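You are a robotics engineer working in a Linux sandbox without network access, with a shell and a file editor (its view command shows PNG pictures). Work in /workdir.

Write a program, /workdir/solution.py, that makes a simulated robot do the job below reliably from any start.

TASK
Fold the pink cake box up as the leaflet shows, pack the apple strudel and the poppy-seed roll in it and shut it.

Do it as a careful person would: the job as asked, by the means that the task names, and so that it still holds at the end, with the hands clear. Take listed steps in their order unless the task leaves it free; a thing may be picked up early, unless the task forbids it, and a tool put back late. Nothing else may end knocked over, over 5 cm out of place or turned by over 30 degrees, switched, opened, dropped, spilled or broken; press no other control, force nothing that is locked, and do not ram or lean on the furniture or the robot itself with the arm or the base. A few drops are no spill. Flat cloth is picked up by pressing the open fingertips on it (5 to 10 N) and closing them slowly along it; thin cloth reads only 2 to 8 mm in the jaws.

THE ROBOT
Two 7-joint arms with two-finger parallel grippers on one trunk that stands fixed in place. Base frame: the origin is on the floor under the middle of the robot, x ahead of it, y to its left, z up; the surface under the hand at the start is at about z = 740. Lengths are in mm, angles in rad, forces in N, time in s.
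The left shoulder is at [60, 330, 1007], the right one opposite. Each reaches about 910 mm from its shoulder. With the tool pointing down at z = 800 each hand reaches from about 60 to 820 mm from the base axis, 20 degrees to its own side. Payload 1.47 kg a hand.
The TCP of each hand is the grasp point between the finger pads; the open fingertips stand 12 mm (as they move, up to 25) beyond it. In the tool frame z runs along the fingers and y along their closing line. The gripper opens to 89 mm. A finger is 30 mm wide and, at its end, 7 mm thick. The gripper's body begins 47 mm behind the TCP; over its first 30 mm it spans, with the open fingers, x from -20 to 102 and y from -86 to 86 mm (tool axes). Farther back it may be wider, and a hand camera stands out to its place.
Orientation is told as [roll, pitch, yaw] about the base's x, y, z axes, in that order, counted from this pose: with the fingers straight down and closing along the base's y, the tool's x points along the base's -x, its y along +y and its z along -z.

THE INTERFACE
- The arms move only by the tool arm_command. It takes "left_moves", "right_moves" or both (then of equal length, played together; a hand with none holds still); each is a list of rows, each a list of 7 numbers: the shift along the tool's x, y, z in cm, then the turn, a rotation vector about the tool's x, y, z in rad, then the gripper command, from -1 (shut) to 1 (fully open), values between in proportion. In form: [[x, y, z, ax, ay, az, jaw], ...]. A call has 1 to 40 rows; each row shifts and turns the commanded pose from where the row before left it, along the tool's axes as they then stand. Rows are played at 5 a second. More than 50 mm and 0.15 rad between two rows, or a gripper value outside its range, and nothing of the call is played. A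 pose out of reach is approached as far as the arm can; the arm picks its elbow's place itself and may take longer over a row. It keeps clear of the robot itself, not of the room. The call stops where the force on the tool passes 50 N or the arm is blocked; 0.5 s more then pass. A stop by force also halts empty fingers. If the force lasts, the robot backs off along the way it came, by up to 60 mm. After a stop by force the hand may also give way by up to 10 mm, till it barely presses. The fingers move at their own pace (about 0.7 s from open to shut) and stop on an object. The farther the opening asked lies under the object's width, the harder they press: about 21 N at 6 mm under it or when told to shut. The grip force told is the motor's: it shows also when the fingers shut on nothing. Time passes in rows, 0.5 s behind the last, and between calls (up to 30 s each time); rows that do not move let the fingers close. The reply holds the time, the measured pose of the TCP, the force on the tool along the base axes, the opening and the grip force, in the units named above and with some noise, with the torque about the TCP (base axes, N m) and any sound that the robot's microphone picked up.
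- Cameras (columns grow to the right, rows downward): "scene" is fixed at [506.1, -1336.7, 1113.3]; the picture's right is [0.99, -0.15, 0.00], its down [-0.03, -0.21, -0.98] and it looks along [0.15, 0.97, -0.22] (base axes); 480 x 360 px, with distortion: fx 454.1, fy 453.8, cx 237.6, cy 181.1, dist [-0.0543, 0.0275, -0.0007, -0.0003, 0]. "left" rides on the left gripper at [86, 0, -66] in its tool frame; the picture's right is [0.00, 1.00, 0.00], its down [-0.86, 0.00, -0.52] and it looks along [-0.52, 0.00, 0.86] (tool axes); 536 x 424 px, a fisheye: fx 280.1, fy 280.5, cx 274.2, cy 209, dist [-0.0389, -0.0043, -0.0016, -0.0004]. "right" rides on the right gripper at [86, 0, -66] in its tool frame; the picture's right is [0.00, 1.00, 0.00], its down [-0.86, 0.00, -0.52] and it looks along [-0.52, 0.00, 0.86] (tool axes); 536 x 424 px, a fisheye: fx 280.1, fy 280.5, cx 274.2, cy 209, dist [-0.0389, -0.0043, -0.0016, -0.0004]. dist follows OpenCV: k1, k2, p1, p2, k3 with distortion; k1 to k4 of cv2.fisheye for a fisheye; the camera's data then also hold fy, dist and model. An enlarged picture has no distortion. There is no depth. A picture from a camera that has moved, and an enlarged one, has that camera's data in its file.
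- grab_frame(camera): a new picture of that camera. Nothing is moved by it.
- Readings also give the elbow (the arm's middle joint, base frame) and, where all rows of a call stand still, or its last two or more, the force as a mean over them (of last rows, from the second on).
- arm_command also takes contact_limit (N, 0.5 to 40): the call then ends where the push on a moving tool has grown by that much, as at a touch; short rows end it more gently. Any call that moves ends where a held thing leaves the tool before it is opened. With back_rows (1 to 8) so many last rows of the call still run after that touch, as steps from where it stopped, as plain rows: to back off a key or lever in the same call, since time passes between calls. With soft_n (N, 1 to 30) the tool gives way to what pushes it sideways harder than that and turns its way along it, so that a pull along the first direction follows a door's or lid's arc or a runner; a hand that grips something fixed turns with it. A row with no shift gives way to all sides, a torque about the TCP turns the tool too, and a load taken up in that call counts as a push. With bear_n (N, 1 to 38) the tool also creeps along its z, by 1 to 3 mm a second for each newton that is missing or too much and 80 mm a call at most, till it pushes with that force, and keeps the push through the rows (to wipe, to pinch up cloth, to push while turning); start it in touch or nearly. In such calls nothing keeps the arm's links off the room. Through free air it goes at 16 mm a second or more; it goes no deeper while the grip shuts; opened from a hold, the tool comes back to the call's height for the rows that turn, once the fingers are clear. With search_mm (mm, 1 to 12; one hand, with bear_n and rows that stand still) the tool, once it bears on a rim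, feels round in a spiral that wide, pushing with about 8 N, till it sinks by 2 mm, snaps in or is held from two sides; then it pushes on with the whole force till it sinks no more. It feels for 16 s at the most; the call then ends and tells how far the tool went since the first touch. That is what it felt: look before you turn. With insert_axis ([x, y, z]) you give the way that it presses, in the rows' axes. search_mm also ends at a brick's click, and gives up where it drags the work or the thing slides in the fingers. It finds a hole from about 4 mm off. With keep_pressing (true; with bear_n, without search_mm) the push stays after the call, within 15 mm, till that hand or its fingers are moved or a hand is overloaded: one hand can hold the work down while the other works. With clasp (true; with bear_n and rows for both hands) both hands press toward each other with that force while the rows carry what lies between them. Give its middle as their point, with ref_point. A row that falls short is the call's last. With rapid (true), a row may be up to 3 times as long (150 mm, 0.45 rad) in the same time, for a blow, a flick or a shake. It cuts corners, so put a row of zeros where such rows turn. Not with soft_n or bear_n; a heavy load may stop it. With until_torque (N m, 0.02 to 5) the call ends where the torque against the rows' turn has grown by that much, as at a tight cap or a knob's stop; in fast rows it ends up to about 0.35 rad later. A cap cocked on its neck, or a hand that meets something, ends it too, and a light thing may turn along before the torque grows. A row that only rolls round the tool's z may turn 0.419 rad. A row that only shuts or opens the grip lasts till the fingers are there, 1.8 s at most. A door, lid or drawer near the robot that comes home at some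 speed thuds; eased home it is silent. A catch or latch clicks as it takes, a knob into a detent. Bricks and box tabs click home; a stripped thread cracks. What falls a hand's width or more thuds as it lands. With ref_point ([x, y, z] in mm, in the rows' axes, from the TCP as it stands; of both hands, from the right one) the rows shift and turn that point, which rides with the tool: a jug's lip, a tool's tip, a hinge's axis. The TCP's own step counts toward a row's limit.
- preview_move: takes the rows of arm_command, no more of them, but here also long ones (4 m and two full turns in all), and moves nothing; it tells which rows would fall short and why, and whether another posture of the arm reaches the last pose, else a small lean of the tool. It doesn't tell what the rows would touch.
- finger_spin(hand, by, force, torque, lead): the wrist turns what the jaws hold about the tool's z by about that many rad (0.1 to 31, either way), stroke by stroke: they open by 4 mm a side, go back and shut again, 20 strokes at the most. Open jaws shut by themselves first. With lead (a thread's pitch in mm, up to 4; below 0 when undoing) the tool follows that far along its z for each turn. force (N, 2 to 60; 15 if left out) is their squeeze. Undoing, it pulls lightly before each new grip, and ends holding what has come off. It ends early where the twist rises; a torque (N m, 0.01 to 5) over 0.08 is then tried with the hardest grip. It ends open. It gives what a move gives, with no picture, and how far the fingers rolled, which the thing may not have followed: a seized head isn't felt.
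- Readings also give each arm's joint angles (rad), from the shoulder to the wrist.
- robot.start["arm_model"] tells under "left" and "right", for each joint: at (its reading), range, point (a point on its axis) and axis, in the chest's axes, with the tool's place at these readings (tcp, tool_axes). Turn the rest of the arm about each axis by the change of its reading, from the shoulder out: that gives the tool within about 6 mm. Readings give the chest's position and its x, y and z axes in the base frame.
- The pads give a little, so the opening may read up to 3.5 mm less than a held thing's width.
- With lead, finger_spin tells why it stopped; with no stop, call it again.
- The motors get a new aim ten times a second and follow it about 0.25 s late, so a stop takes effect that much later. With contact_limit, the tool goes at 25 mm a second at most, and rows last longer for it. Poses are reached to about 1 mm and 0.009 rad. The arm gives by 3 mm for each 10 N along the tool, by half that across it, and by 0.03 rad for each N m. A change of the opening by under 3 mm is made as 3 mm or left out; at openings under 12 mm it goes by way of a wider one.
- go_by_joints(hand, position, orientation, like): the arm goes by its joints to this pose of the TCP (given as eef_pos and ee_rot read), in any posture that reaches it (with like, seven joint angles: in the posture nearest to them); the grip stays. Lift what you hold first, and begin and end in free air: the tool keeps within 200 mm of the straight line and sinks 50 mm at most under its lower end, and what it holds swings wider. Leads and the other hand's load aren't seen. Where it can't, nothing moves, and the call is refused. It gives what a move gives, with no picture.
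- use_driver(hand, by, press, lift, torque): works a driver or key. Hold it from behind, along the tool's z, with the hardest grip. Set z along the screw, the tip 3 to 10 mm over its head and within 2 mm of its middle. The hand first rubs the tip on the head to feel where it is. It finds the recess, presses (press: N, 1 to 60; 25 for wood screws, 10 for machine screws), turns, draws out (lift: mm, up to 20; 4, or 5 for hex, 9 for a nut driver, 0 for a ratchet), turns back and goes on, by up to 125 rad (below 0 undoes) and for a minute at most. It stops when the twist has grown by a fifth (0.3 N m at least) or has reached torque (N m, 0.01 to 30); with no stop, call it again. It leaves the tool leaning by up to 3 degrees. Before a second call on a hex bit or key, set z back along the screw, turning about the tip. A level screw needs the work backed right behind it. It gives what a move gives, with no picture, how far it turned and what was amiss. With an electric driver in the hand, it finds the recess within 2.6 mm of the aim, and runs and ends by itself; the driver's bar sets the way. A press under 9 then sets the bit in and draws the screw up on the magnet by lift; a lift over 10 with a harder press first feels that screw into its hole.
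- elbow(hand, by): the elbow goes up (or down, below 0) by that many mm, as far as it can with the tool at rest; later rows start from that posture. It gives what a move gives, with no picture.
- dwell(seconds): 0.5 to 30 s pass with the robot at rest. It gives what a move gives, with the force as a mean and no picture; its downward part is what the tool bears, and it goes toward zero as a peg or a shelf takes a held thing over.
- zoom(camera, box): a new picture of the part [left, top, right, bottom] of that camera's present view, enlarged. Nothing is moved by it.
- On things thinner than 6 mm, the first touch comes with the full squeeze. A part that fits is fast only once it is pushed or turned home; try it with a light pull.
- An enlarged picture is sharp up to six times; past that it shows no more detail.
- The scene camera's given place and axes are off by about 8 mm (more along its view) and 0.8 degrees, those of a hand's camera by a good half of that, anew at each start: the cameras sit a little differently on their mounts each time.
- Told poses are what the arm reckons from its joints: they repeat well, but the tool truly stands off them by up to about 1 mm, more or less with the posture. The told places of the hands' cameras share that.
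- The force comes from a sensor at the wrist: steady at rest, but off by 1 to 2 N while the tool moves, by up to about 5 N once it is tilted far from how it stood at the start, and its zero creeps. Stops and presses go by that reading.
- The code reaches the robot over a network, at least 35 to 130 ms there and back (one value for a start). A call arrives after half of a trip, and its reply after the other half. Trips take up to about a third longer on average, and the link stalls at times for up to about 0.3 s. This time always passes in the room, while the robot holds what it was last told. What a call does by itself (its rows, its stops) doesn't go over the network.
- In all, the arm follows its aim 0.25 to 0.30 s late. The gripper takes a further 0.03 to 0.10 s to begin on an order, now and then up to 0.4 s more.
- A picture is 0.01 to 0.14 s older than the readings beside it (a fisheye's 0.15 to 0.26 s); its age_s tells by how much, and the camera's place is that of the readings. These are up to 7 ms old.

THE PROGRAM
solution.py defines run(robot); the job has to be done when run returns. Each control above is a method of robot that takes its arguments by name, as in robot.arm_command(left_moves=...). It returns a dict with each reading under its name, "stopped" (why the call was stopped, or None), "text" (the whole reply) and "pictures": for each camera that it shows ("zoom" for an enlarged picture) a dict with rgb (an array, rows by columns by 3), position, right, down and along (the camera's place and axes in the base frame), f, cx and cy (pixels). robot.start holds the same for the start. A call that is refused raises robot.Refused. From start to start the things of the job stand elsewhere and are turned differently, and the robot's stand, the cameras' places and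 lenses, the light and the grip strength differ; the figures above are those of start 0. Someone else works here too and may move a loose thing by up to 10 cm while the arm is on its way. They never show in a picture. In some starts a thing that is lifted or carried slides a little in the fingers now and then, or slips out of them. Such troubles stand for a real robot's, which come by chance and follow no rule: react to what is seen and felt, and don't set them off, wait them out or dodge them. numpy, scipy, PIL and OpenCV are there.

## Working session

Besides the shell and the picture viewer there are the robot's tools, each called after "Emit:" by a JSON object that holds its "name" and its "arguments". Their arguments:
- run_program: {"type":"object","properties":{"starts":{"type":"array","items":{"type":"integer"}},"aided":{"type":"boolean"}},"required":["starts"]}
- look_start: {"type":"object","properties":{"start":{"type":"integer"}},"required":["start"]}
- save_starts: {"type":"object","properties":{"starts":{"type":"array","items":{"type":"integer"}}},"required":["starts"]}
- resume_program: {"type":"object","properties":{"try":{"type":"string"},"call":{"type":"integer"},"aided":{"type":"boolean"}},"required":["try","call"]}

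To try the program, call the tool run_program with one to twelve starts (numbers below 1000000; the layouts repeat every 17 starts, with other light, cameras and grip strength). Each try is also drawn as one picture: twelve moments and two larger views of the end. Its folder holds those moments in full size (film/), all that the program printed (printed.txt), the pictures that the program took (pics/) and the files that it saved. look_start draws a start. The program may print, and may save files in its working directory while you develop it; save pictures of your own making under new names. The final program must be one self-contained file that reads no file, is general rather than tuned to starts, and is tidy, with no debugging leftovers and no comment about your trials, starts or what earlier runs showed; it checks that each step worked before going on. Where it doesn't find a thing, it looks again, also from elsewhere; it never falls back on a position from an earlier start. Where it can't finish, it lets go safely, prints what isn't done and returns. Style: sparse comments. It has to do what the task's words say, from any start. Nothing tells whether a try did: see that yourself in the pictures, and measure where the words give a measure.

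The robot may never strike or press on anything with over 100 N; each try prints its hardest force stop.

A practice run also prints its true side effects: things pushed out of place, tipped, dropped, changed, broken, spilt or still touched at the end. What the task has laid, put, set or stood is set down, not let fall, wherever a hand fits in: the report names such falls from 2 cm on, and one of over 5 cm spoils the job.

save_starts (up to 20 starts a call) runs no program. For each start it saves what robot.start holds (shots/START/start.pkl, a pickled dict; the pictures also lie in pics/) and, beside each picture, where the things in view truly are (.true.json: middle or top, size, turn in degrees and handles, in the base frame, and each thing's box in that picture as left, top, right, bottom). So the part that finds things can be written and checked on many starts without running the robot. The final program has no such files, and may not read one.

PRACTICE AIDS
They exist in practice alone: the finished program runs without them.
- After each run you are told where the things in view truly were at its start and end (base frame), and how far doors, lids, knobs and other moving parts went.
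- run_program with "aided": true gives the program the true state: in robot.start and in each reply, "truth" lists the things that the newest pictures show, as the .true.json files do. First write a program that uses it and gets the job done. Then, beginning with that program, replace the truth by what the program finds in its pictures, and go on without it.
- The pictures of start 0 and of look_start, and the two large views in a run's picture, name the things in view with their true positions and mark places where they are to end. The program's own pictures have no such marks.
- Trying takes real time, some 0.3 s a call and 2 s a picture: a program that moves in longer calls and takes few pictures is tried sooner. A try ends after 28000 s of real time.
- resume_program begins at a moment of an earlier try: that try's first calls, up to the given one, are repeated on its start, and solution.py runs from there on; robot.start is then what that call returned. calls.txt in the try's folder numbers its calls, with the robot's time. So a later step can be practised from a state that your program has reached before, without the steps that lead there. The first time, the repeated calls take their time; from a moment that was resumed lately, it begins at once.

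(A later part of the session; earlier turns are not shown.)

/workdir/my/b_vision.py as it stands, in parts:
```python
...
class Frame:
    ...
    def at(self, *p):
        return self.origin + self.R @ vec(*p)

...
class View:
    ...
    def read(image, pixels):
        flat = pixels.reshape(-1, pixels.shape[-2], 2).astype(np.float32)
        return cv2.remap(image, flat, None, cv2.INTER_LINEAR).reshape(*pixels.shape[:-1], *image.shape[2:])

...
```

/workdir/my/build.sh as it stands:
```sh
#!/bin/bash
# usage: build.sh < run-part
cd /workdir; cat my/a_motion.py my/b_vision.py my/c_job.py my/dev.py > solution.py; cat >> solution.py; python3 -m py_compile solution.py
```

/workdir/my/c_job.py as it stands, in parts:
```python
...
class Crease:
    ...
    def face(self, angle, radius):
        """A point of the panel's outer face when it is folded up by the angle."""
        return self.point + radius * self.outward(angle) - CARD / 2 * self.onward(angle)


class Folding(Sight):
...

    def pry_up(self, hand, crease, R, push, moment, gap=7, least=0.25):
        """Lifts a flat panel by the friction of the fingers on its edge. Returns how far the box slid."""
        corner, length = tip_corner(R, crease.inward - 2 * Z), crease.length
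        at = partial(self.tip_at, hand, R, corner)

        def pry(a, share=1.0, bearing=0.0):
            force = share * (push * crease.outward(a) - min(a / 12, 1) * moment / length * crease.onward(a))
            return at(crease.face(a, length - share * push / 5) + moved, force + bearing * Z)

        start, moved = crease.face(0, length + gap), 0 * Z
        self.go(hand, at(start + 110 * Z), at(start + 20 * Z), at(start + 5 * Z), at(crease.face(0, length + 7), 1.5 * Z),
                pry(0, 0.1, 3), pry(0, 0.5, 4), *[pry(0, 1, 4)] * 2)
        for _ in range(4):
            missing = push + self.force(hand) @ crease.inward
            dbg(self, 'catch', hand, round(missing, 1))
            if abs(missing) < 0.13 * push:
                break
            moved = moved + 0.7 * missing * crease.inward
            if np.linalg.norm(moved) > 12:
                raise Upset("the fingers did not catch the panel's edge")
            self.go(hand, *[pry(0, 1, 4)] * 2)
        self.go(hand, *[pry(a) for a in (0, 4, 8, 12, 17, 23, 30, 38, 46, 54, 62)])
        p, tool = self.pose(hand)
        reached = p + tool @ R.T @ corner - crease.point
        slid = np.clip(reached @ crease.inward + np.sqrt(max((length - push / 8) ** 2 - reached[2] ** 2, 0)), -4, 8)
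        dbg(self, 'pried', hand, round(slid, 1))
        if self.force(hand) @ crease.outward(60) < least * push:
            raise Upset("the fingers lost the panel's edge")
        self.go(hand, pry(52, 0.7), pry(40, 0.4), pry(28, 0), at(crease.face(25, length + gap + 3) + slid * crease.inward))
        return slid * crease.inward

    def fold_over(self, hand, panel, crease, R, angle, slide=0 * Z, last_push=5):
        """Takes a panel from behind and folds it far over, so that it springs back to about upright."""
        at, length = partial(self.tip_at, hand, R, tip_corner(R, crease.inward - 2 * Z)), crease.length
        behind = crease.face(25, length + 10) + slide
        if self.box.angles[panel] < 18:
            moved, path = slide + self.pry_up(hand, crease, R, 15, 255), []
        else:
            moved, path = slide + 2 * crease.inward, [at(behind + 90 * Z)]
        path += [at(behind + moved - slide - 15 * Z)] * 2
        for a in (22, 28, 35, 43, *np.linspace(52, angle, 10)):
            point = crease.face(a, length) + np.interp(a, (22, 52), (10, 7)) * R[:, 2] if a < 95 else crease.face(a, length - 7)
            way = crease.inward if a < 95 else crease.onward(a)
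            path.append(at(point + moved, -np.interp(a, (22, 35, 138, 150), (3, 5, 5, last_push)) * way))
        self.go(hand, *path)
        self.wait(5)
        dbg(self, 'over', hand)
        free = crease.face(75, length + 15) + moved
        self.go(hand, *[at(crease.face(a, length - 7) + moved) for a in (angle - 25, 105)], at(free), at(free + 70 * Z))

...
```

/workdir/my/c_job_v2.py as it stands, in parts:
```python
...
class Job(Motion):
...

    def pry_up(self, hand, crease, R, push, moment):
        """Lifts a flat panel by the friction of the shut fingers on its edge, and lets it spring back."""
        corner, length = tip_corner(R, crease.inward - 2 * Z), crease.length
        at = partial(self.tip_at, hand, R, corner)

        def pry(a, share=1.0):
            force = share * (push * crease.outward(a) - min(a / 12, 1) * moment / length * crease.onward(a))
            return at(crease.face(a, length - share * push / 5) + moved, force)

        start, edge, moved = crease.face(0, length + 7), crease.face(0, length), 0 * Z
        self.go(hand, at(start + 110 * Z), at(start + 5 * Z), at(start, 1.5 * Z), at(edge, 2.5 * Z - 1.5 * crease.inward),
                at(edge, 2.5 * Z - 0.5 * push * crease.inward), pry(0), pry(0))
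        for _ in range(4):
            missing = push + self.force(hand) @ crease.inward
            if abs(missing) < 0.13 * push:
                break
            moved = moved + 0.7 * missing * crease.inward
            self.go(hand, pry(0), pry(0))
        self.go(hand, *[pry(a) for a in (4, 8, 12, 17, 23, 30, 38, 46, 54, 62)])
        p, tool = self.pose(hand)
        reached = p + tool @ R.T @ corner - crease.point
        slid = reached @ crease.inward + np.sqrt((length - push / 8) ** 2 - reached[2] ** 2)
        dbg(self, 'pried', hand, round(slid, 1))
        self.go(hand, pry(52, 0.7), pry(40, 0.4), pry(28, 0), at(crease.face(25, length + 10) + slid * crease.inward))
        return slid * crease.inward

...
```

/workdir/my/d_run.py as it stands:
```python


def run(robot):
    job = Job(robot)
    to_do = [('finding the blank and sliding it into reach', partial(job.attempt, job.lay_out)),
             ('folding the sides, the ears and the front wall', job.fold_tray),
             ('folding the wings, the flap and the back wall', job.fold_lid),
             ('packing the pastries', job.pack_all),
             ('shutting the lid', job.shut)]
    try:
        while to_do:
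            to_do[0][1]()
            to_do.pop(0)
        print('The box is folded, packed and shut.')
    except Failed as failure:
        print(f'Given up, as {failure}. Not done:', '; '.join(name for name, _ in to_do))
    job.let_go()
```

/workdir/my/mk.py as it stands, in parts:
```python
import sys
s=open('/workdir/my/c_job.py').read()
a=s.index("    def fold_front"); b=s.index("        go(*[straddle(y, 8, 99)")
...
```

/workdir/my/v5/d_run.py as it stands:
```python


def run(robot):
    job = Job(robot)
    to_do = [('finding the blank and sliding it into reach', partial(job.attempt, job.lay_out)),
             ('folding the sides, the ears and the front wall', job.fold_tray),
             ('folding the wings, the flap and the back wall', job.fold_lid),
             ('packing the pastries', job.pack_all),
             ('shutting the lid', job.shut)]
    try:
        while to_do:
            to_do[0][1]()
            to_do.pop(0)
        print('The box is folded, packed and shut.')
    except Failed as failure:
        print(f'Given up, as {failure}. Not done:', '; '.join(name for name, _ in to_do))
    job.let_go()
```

Emit:
{"name": "resume_program", "arguments": {"try": "077_start9", "call": 201, "aided": true}}

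```text
start 9: the program ran to its end; ended at 795 s after 219 calls; force stops 0; side effects: none; picture: runs/086_start9/film.png
truly, at the start (base frame, mm): pink cake box middle [621.0, -102.0, 741.0], turned -160.0 degrees; apple strudel middle [715.0, 288.0, 769.0], turned -125.0 degrees; pink cake box inside top [621.0, -104.0, 743.0], turned -160.0 degrees; poppy-seed roll middle [667.0, 219.0, 769.0], turned -125.0 degrees; pink cake box right back ear middle [554.0, -255.0, 741.0], turned to 0.0 degrees (shut 90.0, open 0.0); pink cake box back wall middle [663.0, -215.0, 741.0], turned to -0.0 degrees (shut 90.0, open 0.0); pink cake box right side middle [512.0, -142.0, 741.0], turned to 0.0 degrees (shut 90.0, open 0.0); pink cake box right lid wing middle [605.0, -363.0, 741.0], turned to 0.0 degrees (shut 90.0, open 0.0); pink cake box lid middle [703.0, -324.0, 741.0], turned to 0.0 degrees (shut 90.0, open 0.0); pink cake box left back ear middle [771.0, -175.0, 741.0], turned to 0.0 degrees (shut 90.0, open 0.0); pink cake box left side middle [729.0, -62.0, 741.0], turned to 0.0 degrees (shut 90.0, open 0.0); pink cake box left lid wing middle [803.0, -290.0, 741.0], turned to 0.0 degrees (shut 90.0, open 0.0); pink cake box right front ear middle [470.0, -27.0, 741.0], turned to -0.0 degrees (shut 90.0, open 0.0); pink cake box front wall middle [579.0, 11.0, 741.0], turned to -0.0 degrees (shut 90.0, open 0.0); pink cake box lid flap middle [741.0, -428.0, 741.0], turned to 0.0 degrees (shut 90.0, open 0.0); pink cake box wall top middle [570.0, 37.0, 741.0], turned to -0.0 degrees (shut 90.0, open 0.0)
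truly, at the end (base frame, mm): pink cake box middle [560.0, -121.0, 741.0], turned -178.0 degrees; apple strudel middle [560.0, -89.0, 758.0], turned -88.0 degrees; pink cake box inside top [560.0, -123.0, 743.0], turned -178.0 degrees; poppy-seed roll middle [562.0, -165.0, 758.0], turned -88.0 degrees; cooling board middle [691.0, 254.0, 747.0], turned -125.0 degrees; pink cake box right back ear middle [499.0, -217.0, 766.0], turned to 89.4 degrees (shut 90.0, open 0.0); pink cake box back wall middle [563.0, -219.0, 766.0], turned to 87.4 degrees (shut 90.0, open 0.0)
truly, parts that move: pink cake box right back ear turns from 90 (shut) to 0 (open) degrees: 0 at the start, 0 to 90.3 on the way, 89.4 at the end; pink cake box back wall turns from 90 (shut) to 0 (open) degrees: -0 at the start, -0.1 to 90.6 on the way, 87.4 at the end; pink cake box right side turns from 90 (shut) to 0 (open) degrees: 0 at the start, 0 to 90.5 on the way, 89.8 at the end; pink cake box right lid wing turns from 90 (shut) to 0 (open) degrees: 0 at the start, -0.1 to 155.1 on the way, 89.8 at the end; pink cake box lid turns from 90 (shut) to 0 (open) degrees: 0 at the start, -1 to 93.4 on the way, 93.4 at the end; pink cake box left back ear turns from 90 (shut) to 0 (open) degrees: 0 at the start, 0 to 90.6 on the way, 89.4 at the end; pink cake box left side turns from 90 (shut) to 0 (open) degrees: 0 at the start, 0 to 90.5 on the way, 90.3 at the end; pink cake box left lid wing turns from 90 (shut) to 0 (open) degrees: 0 at the start, 0 to 157.5 on the way, 91.4 at the end
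```

```bash
cd /workdir; cat runs/086*/log.txt | cut -c1-200 | sed -n 8,200p
```

```text
433 hold p=[  39.7 -227.    30.3] e=[10.6 -2.7 18.1] F=[ 5.2 -0.7 23.1] w=0.0  |559 -137 3 z=794.0 tilt=33
    v3 pink  share=1.00 doubt=1.2 err=[-1.2 -0.9 -0.6] inner wall=90/85 near front ear=90/0 far front ear=90/0
439 catch p=[-128.5 -200.6   27.3] e=[-16.3  -4.8  -0. ] F=[-17.4   1.2   4. ] w=0.0 -2.4  |559 -137 3 z=794.0 tilt=33
440 catch p=[-128.8 -200.4   27.3] e=[-14.5  -4.4  -0.4] F=[-14.7  -1.4   1.8] w=0.0 0.3  |559 -137 3 z=794.0 tilt=33
443 pried p=[-109.9 -199.7   59.4] e=[-10.2  -4.3   5.2] F=[-12.9   1.4   7.4] w=0.0 4.8 Rlidwing=55 |560 -137 2 z=794.0 tilt=33
454 over p=[ -57.4 -200.9   43.7] e=[-0.9 -1.5  4. ] F=[-2.2 -2.6  3.1] w=0.0 Rlidwing=155 |560 -137 2 z=794.0 tilt=33
    v4 pink  share=0.24 doubt=3.3 err=[17.  -0.8 -9.4] inner wall=90/86 near front ear=90/0 near wing=102/90 far front ear=90/0
    v4 pink  share=0.99 doubt=1.2 err=[-0.3 -0.5  0.5] inner wall=90/86 near front ear=90/0 far front ear=90/0
484 hold p=[ -29.6 -184.5   29.2] e=[-0.3 -9.1 28.3] F=[-7.4  2.1 25. ] w=0.0 Rlidwing=90 |560 -136 2 z=794.0 tilt=33
    v5 pink  share=1.01 doubt=1.0 err=[ 0.  -2.   0.6] inner wall=90/86 near front ear=90/0 far front ear=90/0
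490 catch p=[ 125.7 -201.9   27.6] e=[8.6 0.3 6.8] F=[14.9  1.2  0.6] w=0.0 0.1  |560 -136 2 z=794.0 tilt=33
493 pried p=[ 106.4 -201.9   59.9] e=[ 9.4 -1.5 11.5] F=[12.4 -0.4  8.3] w=0.0 3.1 Llidwing=58 |560 -136 2 z=794.0 tilt=33
504 over p=[  55.9 -251.1   42. ] e=[2.3 0.2 3.3] F=[2.9 0.7 2.3] w=0.0 Llidwing=158 |560 -136 2 z=794.0 tilt=33
    v6 pink  share=0.30 doubt=3.5 err=[17.8 -4.1 -7.5] inner wall=90/86 near front ear=90/0 far front ear=90/0 far wing=103/92
    v6 pink  share=1.00 doubt=1.2 err=[ 0.2 -1.5  0.3] inner wall=90/86 near front ear=90/0 far front ear=90/0
539 hold p=[ -29.9 -185.1   29.2] e=[ 7.7 -3.  27.5] F=[-1.8  7.5 25.9] w=0.0 bwall=32 Llidwing=92 |561 -136 2 z=793.0 tilt=32
    v7 pink  share=1.02 doubt=1.1 err=[-0.8 -1.9  0.4] inner wall=90/86 near front ear=90/0 far front ear=90/0
544 catch p=[ -18.1 -368.3   27.9] e=[ -0.4 -10.4   4.8] F=[ -0.9 -12.6   5. ] w=0.0 2.4  |561 -136 2 z=793.0 tilt=32
545 catch p=[ -18.3 -368.    27.7] e=[ -0.5 -13.5   4.4] F=[  1.2 -16.5   3.3] w=0.0 -1.5  |561 -136 2 z=793.0 tilt=32
548 pried p=[ -18.3 -346.5   61.2] e=[ 1.5 -8.9  9.2] F=[ -1.7 -11.   11.8] w=0.0 5.8 lidflap=61 |561 -136 2 z=793.0 tilt=32
559 over p=[ -18.4 -303.9   53.5] e=[-0.  -0.6  0.9] F=[ 0.7 -2.3  0. ] w=0.0 lidflap=137 |561 -136 2 z=793.0 tilt=32
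    v8 pink  share=1.00 doubt=1.1 err=[-0.5 -0.5  0.3] inner wall=90/86 near front ear=90/0 far front ear=90/0
    v8 pink  share=0.27 doubt=4.8 err=[-6.2  2.9  7.1] inner wall=90/86 back wall=29/35 flap=36/79 near front ear=90/0 far side=99/90 far front ear=90/0
    v9 pink  share=0.98 doubt=1.1 err=[-0.5 -0.6  0.3] inner wall=90/86 near front ear=90/0 far front ear=90/0
    v9 pink  share=0.30 doubt=3.8 err=[15.8  4.5 -9. ] inner wall=90/86 near front ear=90/0 far front ear=90/0
    v10 poppy share=0.95 doubt=1.4 err=[-0.7  0.   0. ] -0
    v10 poppy share=0.94 doubt=1.4 err=[-0.6 -0.   0. ] -0
    v10 poppy share=0.60 doubt=1.9 err=[  2.1  -2.8 -14. ] -0
    v10 poppy share=0.56 doubt=1.8 err=[  1.9  -2.6 -14. ] -0
    v11 poppy share=0.87 doubt=1.2 err=[-1. -0.  0.] -0
   grip 47.1 2.8 [ 0.2 -0.8  2.1]
610 in hand  2.0 bwall=35 lidflap=79 Lfear=90 |560 -120 2
    v12 pink  share=0.80 doubt=1.3 err=[-0.5 -2.1 -0. ]
  STOP stopped in row 11 (left hand): the force on the tool changed by as much as was asked; the commanded pose now lies on the row's line, as far along as the tool got
618 down p=[ -0.1 -41.9  31.4] e=[-0.3  0.3 -0.3] F=[ 0.1  0.2 -1.5] w=46.7  |560 -120 2
    v13 pink  share=0.99 doubt=1.1 err=[-0.6 -0.3  0.3] inner wall=90/86 near front ear=90/0
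    v13 pink  share=0.32 doubt=3.6 err=[15.7  4.1 -8.9] inner wall=90/86 near front ear=90/0
    v14 poppy share=0.89 doubt=1.9 err=[-1.2 -0.2  0. ] -0
    v14 poppy share=0.89 doubt=1.8 err=[-1.5 -0.2  0. ] -0
    v15 pink  share=0.99 doubt=1.1 err=[-0.6 -0.2  0.3] inner wall=90/86 near front ear=90/0
    v15 pink  share=0.33 doubt=3.7 err=[-16.6   0.4   9.5] inner wall=90/86 near front ear=90/0
    v16 apple share=0.98 doubt=1.3 err=[-0.7 -0.6  0. ] -0
    v16 apple share=0.98 doubt=1.3 err=[-0.7 -0.6  0. ] -0
    v16 apple share=0.61 doubt=1.8 err=[ -4.4   1.2 -14. ] -0
    v16 apple share=0.61 doubt=1.7 err=[ -4.1   1.  -14. ] -0
    v17 apple share=0.82 doubt=1.2 err=[-2.2  0.3  0. ] -0
   grip 46.4 2.6 [0.6 0.1 2.5]
675 in hand  3.0  |560 -120 2
    v18 pink  share=0.86 doubt=1.2 err=[-0.9 -1.3 -0.1]
  STOP stopped in row 11 (left hand): the force on the tool changed by as much as was asked; the commanded pose now lies on the row's line, as far along as the tool got
683 down p=[-0.8 31.8 31.9] e=[ 0.1 -0.2  0.1] F=[ 0.4  0.1 -1.6] w=46.4  |560 -120 2
    v19 pink  share=0.99 doubt=1.1 err=[-0.5 -0.3  0.3] inner wall=90/86 near front ear=90/0
    v19 pink  share=0.32 doubt=3.6 err=[15.7  6.6 -8.9] inner wall=90/86 near front ear=90/0
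    v20 apple share=0.83 doubt=1.9 err=[-1.4  0.5  0. ] -0
    v20 apple share=0.82 doubt=1.7 err=[-1.5  0.6  0. ] -0
    v21 pink  share=0.98 doubt=1.1 err=[-0.7 -0.3  0.3] inner wall=90/86 near front ear=90/0
    v21 pink  share=0.36 doubt=3.6 err=[-16.7  -1.    9.6] inner wall=90/86 near front ear=90/0
    v22 pink  share=0.80 doubt=0.6 err=[-3.1 -2.3  0.1]
732 lid up p=[  -0.5 -139.9   91.3] e=[-0.5 -0.5  0.2] F=[-0.5 -0.1 -0.1] w=0.0 Rbear=89 bwall=76 Lbear=89 lid=3 |560 -120 2
735 wall up p=[  0.4 -82.8  96.6] e=[ 0.4 -2.3  1.8] F=[ 0.2 -3.   1. ] w=0.0 bwall=91 Lbear=91 lid=48 |560 -117 2
736 lid down p=[  0.5 -74.9  91.3] e=[ 0.5 -2.   1.7] F=[ 0.4 -2.2  1.5] w=0.0 lid=62 |560 -117 2
742 forked p=[ -0.1  87.  122.9] e=[-0.1 -0.   0.4] F=[ 0.2 -0.3  0.7] w=35.7 lid=70 |560 -117 2
745 backed p=[   0.4 -123.7   58. ] e=[ 0.4 -0.5  0.9] F=[ 0.1  0.8 -0.4] w=0.0  |560 -117 2
747 bent p=[ -0.2  72.4 111.4] e=[-0.2  0.2 -0.3] F=[-0.3  1.7  1. ] w=36.5 bwall=85 Lbear=89 lid=76 lidflap=102 |560 -120 2
749 tucked p=[ 0.1 80.  86.2] e=[0.1 0.5 0.1] F=[0.2 0.9 0.9] w=36.1 lid=84 |560 -121 2
751 free p=[ 0.3 95.9 83.5] e=[ 0.3  0.2 -0.5] F=[ 0.6 -0.4  0.3] w=35.7 bwall=89 lid=86 lidflap=92 |560 -121 2
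773 pressed p=[-0.6 97.7 63.3] e=[0.2 0.  0.6] F=[ 1.3 -0.7  2.2] w=36.1 lid=93 lidflap=87 |560 -121 2
775 released p=[-0.3 93.9 86. ] e=[-0.3 -0.7  0.7] F=[ 0.4 -0.1  0. ] w=35.7 bwall=87 |560 -121 2
776 unbacked p=[   0.  -138.5   57.9] e=[ 0.  -0.3  0.8] F=[ 0.   0.9 -0.5] w=0.0  |560 -121 2
    v23 pink  share=0.99 doubt=1.6 err=[-0.4 -1.9  0. ] lid=89/93 flap=78/86 near front ear=90/0 near back ear=81/89 far back ear=85/89
    v23 pink  share=0.46 doubt=3.0 err=[-0.2 -1.4  0. ] back wall=0/87 lid=0/93 flap=78/86 near front ear=90/0 near back ear=82/89 far back ear=85/89
    v24 pink  share=0.95 doubt=1.0 err=[-0.4 -0.7 -0.1] lid=89/93 near front ear=90/0 near back ear=81/89 far back ear=85/89
```

View /workdir/runs/086_start9/film.png

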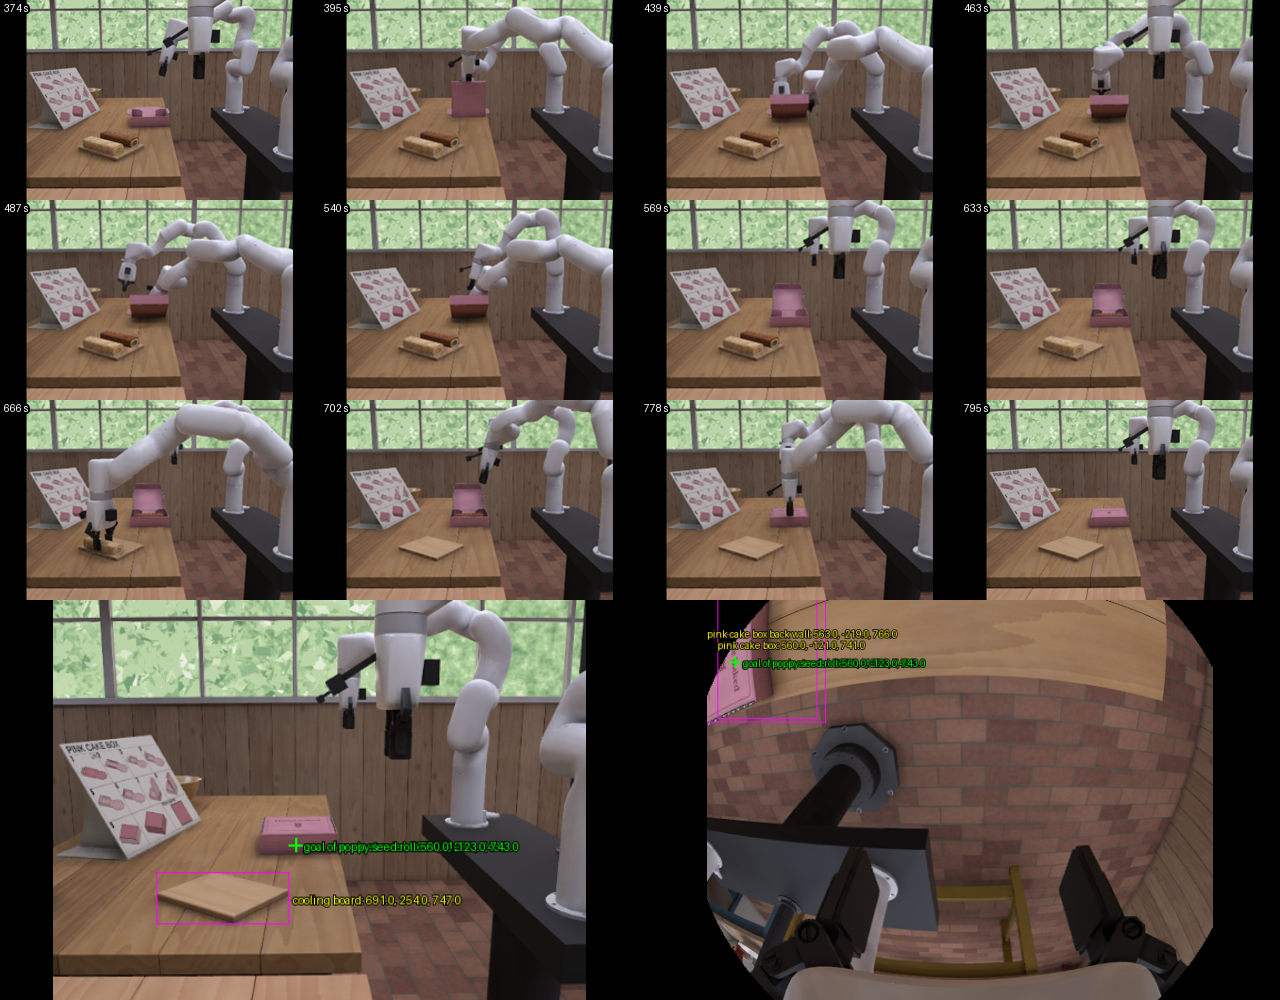

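```bash
cd /workdir; sed -i "s/folding the wings, the flap and the back wall/folding the back wall, the wings and the flap/" my/d_run.py; python3 - <<'EOF'
s=open('/workdir/my/c_job.py').read()
s=s.replace("def pry_up(self, hand, crease, R, push, moment, gap=7, least=0.25):","def pry_up(self, hand, crease, R, push, moment):")
s=s.replace("crease.face(0, length + gap), 0 * Z","crease.face(0, length + 7), 0 * Z")
s=s.replace("at(crease.face(0, length + 7), 1.5 * Z),","at(start, 1.5 * Z),")
s=s.replace("< least * push:","< 0.25 * push:")
s=s.replace("length + gap + 3","length + 10")
open('/workdir/my/c_job.py','w').write(s)
EOF
diff <(sed -n '/def pry_up/,/def fold_over/p' my/c_job.py) <(sed -n '/def pry_up/,/def fold_over/p' my/v5/c_job.py); my/build.sh < my/d_run.py
```

```text
1c1
<     def pry_up(self, hand, crease, R, push, moment):
---
>     def pry_up(self, hand, crease, R, push, moment, gap=7, least=0.25):
10,11c10,11
<         start, moved = crease.face(0, length + 7), 0 * Z
<         self.go(hand, at(start + 110 * Z), at(start + 20 * Z), at(start + 5 * Z), at(start, 1.5 * Z),
---
>         start, moved = crease.face(0, length + gap), 0 * Z
>         self.go(hand, at(start + 110 * Z), at(start + 20 * Z), at(start + 5 * Z), at(crease.face(0, length + 7), 1.5 * Z),
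27c27
<         if self.force(hand) @ crease.outward(60) < 0.25 * push:
---
>         if self.force(hand) @ crease.outward(60) < least * push:
29c29
<         self.go(hand, pry(52, 0.7), pry(40, 0.4), pry(28, 0), at(crease.face(25, length + 10) + slid * crease.inward))
---
>         self.go(hand, pry(52, 0.7), pry(40, 0.4), pry(28, 0), at(crease.face(25, length + gap + 3) + slid * crease.inward))
```

Emit:
{"name": "run_program", "arguments": {"starts": [0,1,2,3,4,5,6,7], "aided": true}}

```text
start 0: the program ran to its end; ended at 822 s after 418 calls; force stops 0; side effects: none; picture: runs/087_start0/film.png
truly, at the start (base frame, mm): pink cake box middle [607.0, -113.0, 741.0], turned 175.0 degrees; apple strudel middle [800.0, 210.0, 769.0], turned -145.0 degrees; pink cake box inside top [607.0, -115.0, 743.0], turned 175.0 degrees; poppy-seed roll middle [731.0, 162.0, 769.0], turned -145.0 degrees; pink cake box right front ear middle [502.0, 18.0, 741.0], turned to -0.0 degrees (shut 90.0, open 0.0); pink cake box right back ear middle [482.0, -223.0, 741.0], turned to 0.0 degrees (shut 90.0, open 0.0); pink cake box right side middle [492.0, -104.0, 741.0], turned to 0.0 degrees (shut 90.0, open 0.0); pink cake box inner wall middle [622.0, 61.0, 741.0], turned to 0.0 degrees (shut 90.0, open 0.0); pink cake box right lid wing middle [481.0, -343.0, 741.0], turned to 0.0 degrees (shut 90.0, open 0.0); pink cake box wall top middle [619.0, 34.0, 741.0], turned to -0.0 degrees (shut 90.0, open 0.0); pink cake box front wall middle [617.0, 7.0, 741.0], turned to -0.0 degrees (shut 90.0, open 0.0); pink cake box back wall middle [597.0, -234.0, 741.0], turned to -0.0 degrees (shut 90.0, open 0.0); pink cake box lid middle [587.0, -349.0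, 741.0], turned to 0.0 degrees (shut 90.0, open 0.0); cooling board middle [765.0, 186.0, 747.0], turned -145.0 degrees; pink cake box left back ear middle [712.0, -243.0, 741.0], turned to 0.0 degrees (shut 90.0, open 0.0); pink cake box lid flap middle [578.0, -459.0, 741.0], turned to 0.0 degrees (shut 90.0, open 0.0)
truly, at the end (base frame, mm): pink cake box middle [514.0, -124.0, 741.0], turned 179.0 degrees; apple strudel middle [514.0, -92.0, 758.0], turned -91.0 degrees; pink cake box inside top [514.0, -126.0, 743.0], turned 179.0 degrees; poppy-seed roll middle [514.0, -166.0, 758.0], turned -91.0 degrees; pink cake box right back ear middle [448.0, -217.0, 766.0], turned to 89.4 degrees (shut 90.0, open 0.0); pink cake box back wall middle [512.0, -222.0, 766.0], turned to 87.5 degrees (shut 90.0, open 0.0)
truly, parts that move: pink cake box right front ear turns from 90 (shut) to 0 (open) degrees: -0 at the start, -68.3 to 163.4 on the way, 89.6 at the end; pink cake box right back ear turns from 90 (shut) to 0 (open) degrees: 0 at the start, -68.3 to 163.5 on the way, 89.4 at the end; pink cake box right side turns from 90 (shut) to 0 (open) degrees: 0 at the start, -0.1 to 157.7 on the way, 89.9 at the end; pink cake box inner wall turns from 90 (shut) to 0 (open) degrees: 0 at the start, 0 to 109.8 on the way, 86.2 at the end; pink cake box right lid wing turns from 90 (shut) to 0 (open) degrees: 0 at the start, -0.2 to 157.4 on the way, 91.2 at the end; pink cake box wall top turns from 90 (shut) to 0 (open) degrees: -0 at the start, -0 to 97.4 on the way, 93 at the end; pink cake box front wall turns from 90 (shut) to 0 (open) degrees: -0 at the start, -0.1 to 90.9 on the way, 89.4 at the end; pink cake box back wall turns from 90 (shut) to 0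 (open) degrees: -0 at the start, -0.1 to 90.6 on the way, 87.5 at the end
The box is folded, packed and shut.

start 1: the program ran to its end; ended at 814 s after 428 calls; force stops 0; side effects: none; picture: runs/087_start1/film.png
truly, at the start (base frame, mm): pink cake box middle [656.0, -212.0, 741.0], turned -173.0 degrees; apple strudel middle [693.0, 117.0, 769.0], turned 153.0 degrees; pink cake box inside top [656.0, -214.0, 743.0], turned -173.0 degrees; poppy-seed roll middle [619.0, 155.0, 769.0], turned 153.0 degrees; cooling board middle [656.0, 136.0, 747.0], turned 153.0 degrees; pink cake box right front ear middle [527.0, -104.0, 741.0], turned to -0.0 degrees (shut 90.0, open 0.0); pink cake box inner wall middle [636.0, -38.0, 741.0], turned to 0.0 degrees (shut 90.0, open 0.0); pink cake box right lid wing middle [578.0, -462.0, 741.0], turned to 0.0 degrees (shut 90.0, open 0.0); pink cake box wall top middle [639.0, -65.0, 741.0], turned to -0.0 degrees (shut 90.0, open 0.0); pink cake box front wall middle [642.0, -92.0, 741.0], turned to -0.0 degrees (shut 90.0, open 0.0)
truly, at the end (base frame, mm): pink cake box middle [513.0, -122.0, 741.0], turned -178.0 degrees; apple strudel middle [513.0, -90.0, 758.0], turned 92.0 degrees; pink cake box inside top [513.0, -124.0, 743.0], turned -178.0 degrees; poppy-seed roll middle [515.0, -166.0, 758.0], turned 91.0 degrees; pink cake box right back ear middle [452.0, -218.0, 765.0], turned to 89.4 degrees (shut 90.0, open 0.0); pink cake box back wall middle [516.0, -220.0, 766.0], turned to 87.4 degrees (shut 90.0, open 0.0)
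truly, parts that move: pink cake box right front ear turns from 90 (shut) to 0 (open) degrees: -0 at the start, -68.1 to 165.4 on the way, 89.6 at the end; pink cake box inner wall turns from 90 (shut) to 0 (open) degrees: 0 at the start, 0 to 109.9 on the way, 88 at the end; pink cake box right lid wing turns from 90 (shut) to 0 (open) degrees: 0 at the start, 0 to 156.5 on the way, 90.9 at the end; pink cake box wall top turns from 90 (shut) to 0 (open) degrees: -0 at the start, -0 to 98 on the way, 91.1 at the end; pink cake box front wall turns from 90 (shut) to 0 (open) degrees: -0 at the start, -0.1 to 90.6 on the way, 89.4 at the end; pink cake box right back ear turns from 90 (shut) to 0 (open) degrees: 0 at the start, -68.1 to 164.7 on the way, 89.4 at the end; pink cake box lid flap turns from 90 (shut) to 0 (open) degrees: 0 at the start, 0 to 136.4 on the way, 86.8 at the end; pink cake box lid turns from 90 (shut) to 0 (open) degrees: 0 at the start, -1 to 92.8 on the way, 92.8 at the end
The box is folded, packed and shut.

start 2: the program ran to its end; ended at 811 s after 429 calls; force stops 0; side effects: none; picture: runs/087_start2/film.png
truly, at the start (base frame, mm): pink cake box middle [652.0, -252.0, 741.0], turned 179.0 degrees; apple strudel middle [463.0, 154.0, 769.0], turned -11.0 degrees; pink cake box inside top [652.0, -254.0, 743.0], turned 179.0 degrees; poppy-seed roll middle [545.0, 138.0, 769.0], turned -11.0 degrees; cooling board middle [504.0, 146.0, 747.0], turned -11.0 degrees; pink cake box right back ear middle [534.0, -370.0, 741.0], turned to 0.0 degrees (shut 90.0, open 0.0); pink cake box right side middle [536.0, -250.0, 741.0], turned to 0.0 degrees (shut 90.0, open 0.0); pink cake box right lid wing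 middle [541.0, -489.0, 741.0], turned to 0.0 degrees (shut 90.0, open 0.0); pink cake box back wall middle [650.0, -373.0, 741.0], turned to -0.0 degrees (shut 90.0, open 0.0); pink cake box lid middle [647.0, -488.0, 741.0], turned to 0.0 degrees (shut 90.0, open 0.0); pink cake box right front ear middle [539.0, -127.0, 741.0], turned to -0.0 degrees (shut 90.0, open 0.0); pink cake box front wall middle [654.0, -131.0, 741.0], turned to -0.0 degrees (shut 90.0, open 0.0); pink cake box left back ear middle [765.0, -374.0, 741.0], turned to 0.0 degrees (shut 90.0, open 0.0); pink cake box inner wall middle [656.0, -77.0, 741.0], turned to 0.0 degrees (shut 90.0, open 0.0); pink cake box lid flap middle [645.0, -599.0, 741.0], turned to 0.0 degrees (shut 90.0, open 0.0); pink cake box wall top middle [655.0, -104.0, 741.0], turned to -0.0 degrees (shut 90.0, open 0.0)
truly, at the end (base frame, mm): pink cake box middle [538.0, -130.0, 741.0], turned -179.0 degrees; apple strudel middle [538.0, -172.0, 758.0], turned 91.0 degrees; pink cake box inside top [538.0, -131.0, 743.0], turned -179.0 degrees; poppy-seed roll middle [537.0, -96.0, 758.0], turned 91.0 degrees; cooling board middle [504.0, 146.0, 747.0], turned -11.0 degrees; pink cake box right back ear middle [475.0, -224.0, 765.0], turned to 89.4 degrees (shut 90.0, open 0.0); pink cake box back wall middle [540.0, -227.0, 766.0], turned to 87.4 degrees (shut 90.0, open 0.0)
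truly, parts that move: pink cake box right back ear turns from 90 (shut) to 0 (open) degrees: 0 at the start, -70.9 to 165.8 on the way, 89.4 at the end; pink cake box right side turns from 90 (shut) to 0 (open) degrees: 0 at the start, 0 to 158.5 on the way, 90.1 at the end; pink cake box right lid wing turns from 90 (shut) to 0 (open) degrees: 0 at the start, 0 to 155.7 on the way, 90.3 at the end; pink cake box back wall turns from 90 (shut) to 0 (open) degrees: -0 at the start, -0.1 to 90.6 on the way, 87.4 at the end; pink cake box lid turns from 90 (shut) to 0 (open) degrees: 0 at the start, -1 to 93.1 on the way, 93.1 at the end; pink cake box right front ear turns from 90 (shut) to 0 (open) degrees: -0 at the start, -71 to 164.8 on the way, 89.6 at the end; pink cake box front wall turns from 90 (shut) to 0 (open) degrees: -0 at the start, -0.1 to 90.8 on the way, 89.4 at the end; pink cake box left back ear turns from 90 (shut) to 0 (open) degrees: 0 at the start, -76.1 to 166 on the way, 89.4 at the end
The box is folded, packed and shut.

start 3: the program ran to its end; ended at 825 s after 438 calls; force stops 0; side effects: none; picture: runs/087_start3/film.png
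truly, at the start (base frame, mm): pink cake box middle [570.0, -228.0, 741.0], turned 152.0 degrees; apple strudel middle [696.0, 137.0, 769.0], turned -106.0 degrees; pink cake box inside top [569.0, -229.0, 743.0], turned 152.0 degrees; poppy-seed roll middle [672.0, 57.0, 769.0], turned -106.0 degrees; cooling board middle [684.0, 97.0, 747.0], turned -106.0 degrees; pink cake box right front ear middle [525.0, -66.0, 741.0], turned to -0.0 degrees (shut 90.0, open 0.0); pink cake box right back ear middle [412.0, -280.0, 741.0], turned to 0.0 degrees (shut 90.0, open 0.0); pink cake box right side middle [468.0, -174.0, 741.0], turned to 0.0 degrees (shut 90.0, open 0.0); pink cake box inner wall middle [652.0, -73.0, 741.0], turned to 0.0 degrees (shut 90.0, open 0.0); pink cake box back wall middle [514.0, -335.0, 741.0], turned to -0.0 degrees (shut 90.0, open 0.0); pink cake box right lid wing middle [365.0, -390.0, 741.0], turned to 0.0 degrees (shut 90.0, open 0.0); pink cake box wall top middle [639.0, -97.0, 741.0], turned to -0.0 degrees (shut 90.0, open 0.0); pink cake box front wall middle [627.0, -121.0, 741.0], turned to -0.0 degrees (shut 90.0, open 0.0); pink cake box lid middle [460.0, -437.0, 741.0], turned to -0.0 degrees (shut 90.0, open 0.0); pink cake box left back ear middle [616.0, -388.0, 741.0], turned to 0.0 degrees (shut 90.0, open 0.0); pink cake box left side middle [673.0, -282.0, 741.0], turned to 0.0 degrees (shut 90.0, open 0.0)
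truly, at the end (base frame, mm): pink cake box middle [517.0, -126.0, 741.0], turned 180.0 degrees; apple strudel middle [515.0, -168.0, 758.0], turned -91.0 degrees; pink cake box inside top [517.0, -127.0, 743.0], turned 180.0 degrees; poppy-seed roll middle [517.0, -94.0, 758.0], turned -91.0 degrees; pink cake box right back ear middle [452.0, -219.0, 765.0], turned to 89.4 degrees (shut 90.0, open 0.0); pink cake box back wall middle [516.0, -223.0, 766.0], turned to 87.4 degrees (shut 90.0, open 0.0)
truly, parts that move: pink cake box right front ear turns from 90 (shut) to 0 (open) degrees: -0 at the start, -67.1 to 163.8 on the way, 89.6 at the end; pink cake box right back ear turns from 90 (shut) to 0 (open) degrees: 0 at the start, -67.1 to 164.4 on the way, 89.4 at the end; pink cake box right side turns from 90 (shut) to 0 (open) degrees: 0 at the start, -0.2 to 157.3 on the way, 90 at the end; pink cake box inner wall turns from 90 (shut) to 0 (open) degrees: 0 at the start, 0 to 109.7 on the way, 95.1 at the end; pink cake box back wall turns from 90 (shut) to 0 (open) degrees: -0 at the start, -0.1 to 90.6 on the way, 87.4 at the end; pink cake box right lid wing turns from 90 (shut) to 0 (open) degrees: 0 at the start, -0.1 to 155.6 on the way, 90.3 at the end; pink cake box wall top turns from 90 (shut) to 0 (open) degrees: -0 at the start, -0 to 98 on the way, 84 at the end; pink cake box front wall turns from 90 (shut) to 0 (open) degrees: -0 at the start, -0 to 91 on the way, 89.4 at the end
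The box is folded, packed and shut.

start 4: the program ran to its end; ended at 891 s after 470 calls; force stops 0; side effects: none; picture: runs/087_start4/film.png
truly, at the start (base frame, mm): pink cake box middle [573.0, -182.0, 741.0], turned 139.0 degrees; apple strudel middle [565.0, 192.0, 769.0], turned -145.0 degrees; pink cake box inside top [572.0, -183.0, 743.0], turned 139.0 degrees; poppy-seed roll middle [496.0, 143.0, 769.0], turned -145.0 degrees; cooling board middle [530.0, 167.0, 747.0], turned -145.0 degrees; pink cake box right back ear middle [407.0, -198.0, 741.0], turned to 0.0 degrees (shut 90.0, open 0.0); pink cake box right side middle [485.0, -107.0, 741.0], turned to 0.0 degrees (shut 90.0, open 0.0); pink cake box back wall middle [494.0, -274.0, 741.0], turned to -0.0 degrees (shut 90.0, open 0.0); pink cake box right lid wing middle [337.0, -294.0, 741.0], turned to 0.0 degrees (shut 90.0, open 0.0); pink cake box right front ear middle [565.0, -14.0, 741.0], turned to -0.0 degrees (shut 90.0, open 0.0); pink cake box lid middle [419.0, -361.0, 741.0], turned to 0.0 degrees (shut 90.0, open 0.0); pink cake box front wall middle [652.0, -90.0, 741.0], turned to -0.0 degrees (shut 90.0, open 0.0); pink cake box left back ear middle [582.0, -348.0, 741.0], turned to 0.0 degrees (shut 90.0, open 0.0); pink cake box left side middle [661.0, -257.0, 741.0], turned to 0.0 degrees (shut 90.0, open 0.0); pink cake box wall top middle [670.0, -70.0, 741.0], turned to -0.0 degrees (shut 90.0, open 0.0); pink cake box inner wall middle [687.0, -49.0, 741.0], turned to 0.0 degrees (shut 90.0, open 0.0)
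truly, at the end (base frame, mm): pink cake box middle [537.0, -127.0, 741.0], turned 179.0 degrees; apple strudel middle [539.0, -94.0, 758.0], turned -92.0 degrees; pink cake box inside top [537.0, -129.0, 743.0], turned 179.0 degrees; poppy-seed roll middle [537.0, -170.0, 758.0], turned -92.0 degrees; cooling board middle [530.0, 167.0, 747.0], turned -145.0 degrees; pink cake box right back ear middle [471.0, -220.0, 765.0], turned to 89.4 degrees (shut 90.0, open 0.0); pink cake box back wall middle [536.0, -225.0, 766.0], turned to 87.4 degrees (shut 90.0, open 0.0)
truly, parts that move: pink cake box right back ear turns from 90 (shut) to 0 (open) degrees: 0 at the start, -67.8 to 168.6 on the way, 89.4 at the end; pink cake box right side turns from 90 (shut) to 0 (open) degrees: 0 at the start, 0 to 157.6 on the way, 90.4 at the end; pink cake box back wall turns from 90 (shut) to 0 (open) degrees: -0 at the start, -0.1 to 90.6 on the way, 87.4 at the end; pink cake box right lid wing turns from 90 (shut) to 0 (open) degrees: 0 at the start, 0 to 156.6 on the way, 91 at the end; pink cake box right front ear turns from 90 (shut) to 0 (open) degrees: -0 at the start, -67.8 to 165.9 on the way, 89.6 at the end; pink cake box lid turns from 90 (shut) to 0 (open) degrees: 0 at the start, -1.4 to 92.7 on the way, 92.7 at the end; pink cake box front wall turns from 90 (shut) to 0 (open) degrees: -0 at the start, -0 to 90.6 on the way, 89.4 at the end; pink cake box left back ear turns from 90 (shut) to 0 (open) degrees: 0 at the start, -75.8 to 162.5 on the way, 89.4 at the end
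The box is folded, packed and shut.

start 5: the program ran to its end; ended at 886 s after 467 calls; force stops 0; side effects: none; picture: runs/087_start5/film.png
truly, at the start (base frame, mm): pink cake box middle [564.0, -291.0, 741.0], turned -153.0 degrees; apple strudel middle [613.0, 208.0, 769.0], turned -17.0 degrees; pink cake box inside top [565.0, -292.0, 743.0], turned -153.0 degrees; poppy-seed roll middle [693.0, 184.0, 769.0], turned -17.0 degrees; pink cake box right front ear middle [406.0, -235.0, 741.0], turned to -0.0 degrees (shut 90.0, open 0.0); pink cake box right side middle [461.0, -344.0, 741.0], turned to 0.0 degrees (shut 90.0, open 0.0); pink cake box front wall middle [509.0, -183.0, 741.0], turned to -0.0 degrees (shut 90.0, open 0.0); pink cake box wall top middle [497.0, -159.0, 741.0], turned to -0.0 degrees (shut 90.0, open 0.0); pink cake box inner wall middle [484.0, -135.0, 741.0], turned to 0.0 degrees (shut 90.0, open 0.0); cooling board middle [653.0, 196.0, 747.0], turned -17.0 degrees; pink cake box right back ear middle [516.0, -451.0, 741.0], turned to 0.0 degrees (shut 90.0, open 0.0); pink cake box left front ear middle [611.0, -129.0, 741.0], turned to -0.0 degrees (shut 90.0, open 0.0); pink cake box left side middle [667.0, -238.0, 741.0], turned to 0.0 degrees (shut 90.0, open 0.0); pink cake box back wall middle [619.0, -398.0, 741.0], turned to -0.0 degrees (shut 90.0, open 0.0)
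truly, at the end (base frame, mm): pink cake box middle [505.0, -121.0, 741.0], turned -178.0 degrees; apple strudel middle [508.0, -166.0, 758.0], turned -88.0 degrees; pink cake box inside top [505.0, -122.0, 743.0], turned -178.0 degrees; poppy-seed roll middle [505.0, -90.0, 758.0], turned -89.0 degrees; pink cake box right back ear middle [444.0, -216.0, 766.0], turned to 89.4 degrees (shut 90.0, open 0.0); cooling board middle [661.0, 194.0, 747.0], turned -17.0 degrees; pink cake box back wall middle [508.0, -218.0, 766.0], turned to 87.4 degrees (shut 90.0, open 0.0)
truly, parts that move: pink cake box right front ear turns from 90 (shut) to 0 (open) degrees: -0 at the start, -68.1 to 164.7 on the way, 89.6 at the end; pink cake box right side turns from 90 (shut) to 0 (open) degrees: 0 at the start, -1.3 to 157.6 on the way, 89.8 at the end; pink cake box front wall turns from 90 (shut) to 0 (open) degrees: -0 at the start, -0.1 to 90.6 on the way, 89.4 at the end; pink cake box wall top turns from 90 (shut) to 0 (open) degrees: -0 at the start, -0 to 97.8 on the way, 92.9 at the end; pink cake box inner wall turns from 90 (shut) to 0 (open) degrees: 0 at the start, 0 to 109.6 on the way, 86.3 at the end; pink cake box right back ear turns from 90 (shut) to 0 (open) degrees: 0 at the start, -68 to 164.4 on the way, 89.4 at the end; pink cake box left front ear turns from 90 (shut) to 0 (open) degrees: -0 at the start, -75.9 to 161.5 on the way, 89.6 at the end; pink cake box left side turns from 90 (shut) to 0 (open) degrees: 0 at the start, 0 to 160.1 on the way, 90 at the end
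The box is folded, packed and shut.

start 6: the program ran to its end; ended at 887 s after 467 calls; force stops 0; side effects: none; picture: runs/087_start6/film.png
truly, at the start (base frame, mm): pink cake box middle [588.0, -74.0, 741.0], turned -169.0 degrees; apple strudel middle [830.0, 161.0, 769.0], turned -180.0 degrees; pink cake box inside top [589.0, -76.0, 743.0], turned -169.0 degrees; poppy-seed roll middle [746.0, 161.0, 769.0], turned -180.0 degrees; pink cake box right side middle [475.0, -95.0, 741.0], turned to 0.0 degrees (shut 90.0, open 0.0); pink cake box right back ear middle [497.0, -214.0, 741.0], turned to 0.0 degrees (shut 90.0, open 0.0); pink cake box inner wall middle [556.0, 98.0, 741.0], turned to 0.0 degrees (shut 90.0, open 0.0); pink cake box right front ear middle [452.0, 25.0, 741.0], turned to -0.0 degrees (shut 90.0, open 0.0); pink cake box back wall middle [611.0, -193.0, 741.0], turned to -0.0 degrees (shut 90.0, open 0.0); pink cake box wall top middle [561.0, 71.0, 741.0], turned to -0.0 degrees (shut 90.0, open 0.0); pink cake box right lid wing middle [528.0, -329.0, 741.0], turned to 0.0 degrees (shut 90.0, open 0.0); pink cake box front wall middle [566.0, 45.0, 741.0], turned to -0.0 degrees (shut 90.0, open 0.0); pink cake box lid middle [632.0, -306.0, 741.0], turned to 0.0 degrees (shut 90.0, open 0.0); pink cake box left side middle [702.0, -53.0, 741.0], turned to 0.0 degrees (shut 90.0, open 0.0); pink cake box left back ear middle [724.0, -171.0, 741.0], turned to 0.0 degrees (shut 90.0, open 0.0); pink cake box left front ear middle [679.0, 67.0, 741.0], turned to -0.0 degrees (shut 90.0, open 0.0)
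truly, at the end (base frame, mm): pink cake box middle [513.0, -124.0, 741.0], turned -180.0 degrees; apple strudel middle [512.0, -92.0, 758.0], turned -90.0 degrees; pink cake box inside top [513.0, -126.0, 743.0], turned -180.0 degrees; poppy-seed roll middle [513.0, -167.0, 758.0], turned -90.0 degrees; pink cake box right back ear middle [449.0, -218.0, 765.0], turned to 89.4 degrees (shut 90.0, open 0.0); pink cake box back wall middle [514.0, -222.0, 766.0], turned to 87.4 degrees (shut 90.0, open 0.0)
truly, parts that move: pink cake box right side turns from 90 (shut) to 0 (open) degrees: 0 at the start, -0.4 to 158.3 on the way, 90.2 at the end; pink cake box right back ear turns from 90 (shut) to 0 (open) degrees: 0 at the start, -70.2 to 165.6 on the way, 89.4 at the end; pink cake box inner wall turns from 90 (shut) to 0 (open) degrees: 0 at the start, 0 to 109.8 on the way, 86.1 at the end; pink cake box right front ear turns from 90 (shut) to 0 (open) degrees: -0 at the start, -70.2 to 165.2 on the way, 89.6 at the end; pink cake box back wall turns from 90 (shut) to 0 (open) degrees: -0 at the start, -0.1 to 90.6 on the way, 87.4 at the end; pink cake box wall top turns from 90 (shut) to 0 (open) degrees: -0 at the start, -0 to 98 on the way, 93.1 at the end; pink cake box right lid wing turns from 90 (shut) to 0 (open) degrees: 0 at the start, -0.2 to 159.6 on the way, 92.7 at the end; pink cake box front wall turns from 90 (shut) to 0 (open) degrees: -0 at the start, -0.1 to 90.8 on the way, 89.4 at the end
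The box is folded, packed and shut.

start 7: the program ran to its end; ended at 845 s after 435 calls; force stops 0; side effects: none; picture: runs/087_start7/film.png
truly, at the start (base frame, mm): pink cake box middle [645.0, -90.0, 741.0], turned -171.0 degrees; apple strudel middle [701.0, 249.0, 769.0], turned -29.0 degrees; pink cake box inside top [645.0, -92.0, 743.0], turned -171.0 degrees; poppy-seed roll middle [774.0, 208.0, 769.0], turned -29.0 degrees; pink cake box right side middle [531.0, -107.0, 741.0], turned to 0.0 degrees (shut 90.0, open 0.0); pink cake box right back ear middle [549.0, -226.0, 741.0], turned to 0.0 degrees (shut 90.0, open 0.0); pink cake box right front ear middle [512.0, 14.0, 741.0], turned to -0.0 degrees (shut 90.0, open 0.0); pink cake box right lid wing middle [577.0, -343.0, 741.0], turned to 0.0 degrees (shut 90.0, open 0.0); pink cake box back wall middle [663.0, -209.0, 741.0], turned to -0.0 degrees (shut 90.0, open 0.0); pink cake box front wall middle [627.0, 30.0, 741.0], turned to -0.0 degrees (shut 90.0, open 0.0); pink cake box wall top middle [622.0, 57.0, 741.0], turned to -0.0 degrees (shut 90.0, open 0.0); pink cake box lid middle [681.0, -323.0, 741.0], turned to 0.0 degrees (shut 90.0, open 0.0); pink cake box inner wall middle [618.0, 83.0, 741.0], turned to 0.0 degrees (shut 90.0, open 0.0)
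truly, at the end (base frame, mm): pink cake box middle [564.0, -125.0, 741.0], turned -180.0 degrees; apple strudel middle [564.0, -169.0, 758.0], turned -90.0 degrees; pink cake box inside top [564.0, -127.0, 743.0], turned -180.0 degrees; poppy-seed roll middle [563.0, -93.0, 758.0], turned -89.0 degrees; pink cake box right back ear middle [500.0, -219.0, 765.0], turned to 89.4 degrees (shut 90.0, open 0.0); pink cake box back wall middle [564.0, -223.0, 766.0], turned to 87.5 degrees (shut 90.0, open 0.0)
truly, parts that move: pink cake box right side turns from 90 (shut) to 0 (open) degrees: 0 at the start, -0.2 to 158.3 on the way, 90 at the end; pink cake box right back ear turns from 90 (shut) to 0 (open) degrees: 0 at the start, -70.4 to 165.3 on the way, 89.4 at the end; pink cake box right front ear turns from 90 (shut) to 0 (open) degrees: -0 at the start, -70.4 to 164.4 on the way, 89.6 at the end; pink cake box right lid wing turns from 90 (shut) to 0 (open) degrees: 0 at the start, -0.1 to 156.4 on the way, 90.8 at the end; pink cake box back wall turns from 90 (shut) to 0 (open) degrees: -0 at the start, -0.1 to 90.6 on the way, 87.5 at the end; pink cake box front wall turns from 90 (shut) to 0 (open) degrees: -0 at the start, -0.1 to 90.8 on the way, 89.4 at the end; pink cake box wall top turns from 90 (shut) to 0 (open) degrees: -0 at the start, -0 to 97.7 on the way, 91.5 at the end; pink cake box lid turns from 90 (shut) to 0 (open) degrees: 0 at the start, -1 to 94.1 on the way, 94.1 at the end
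The box is folded, packed and shut.
```

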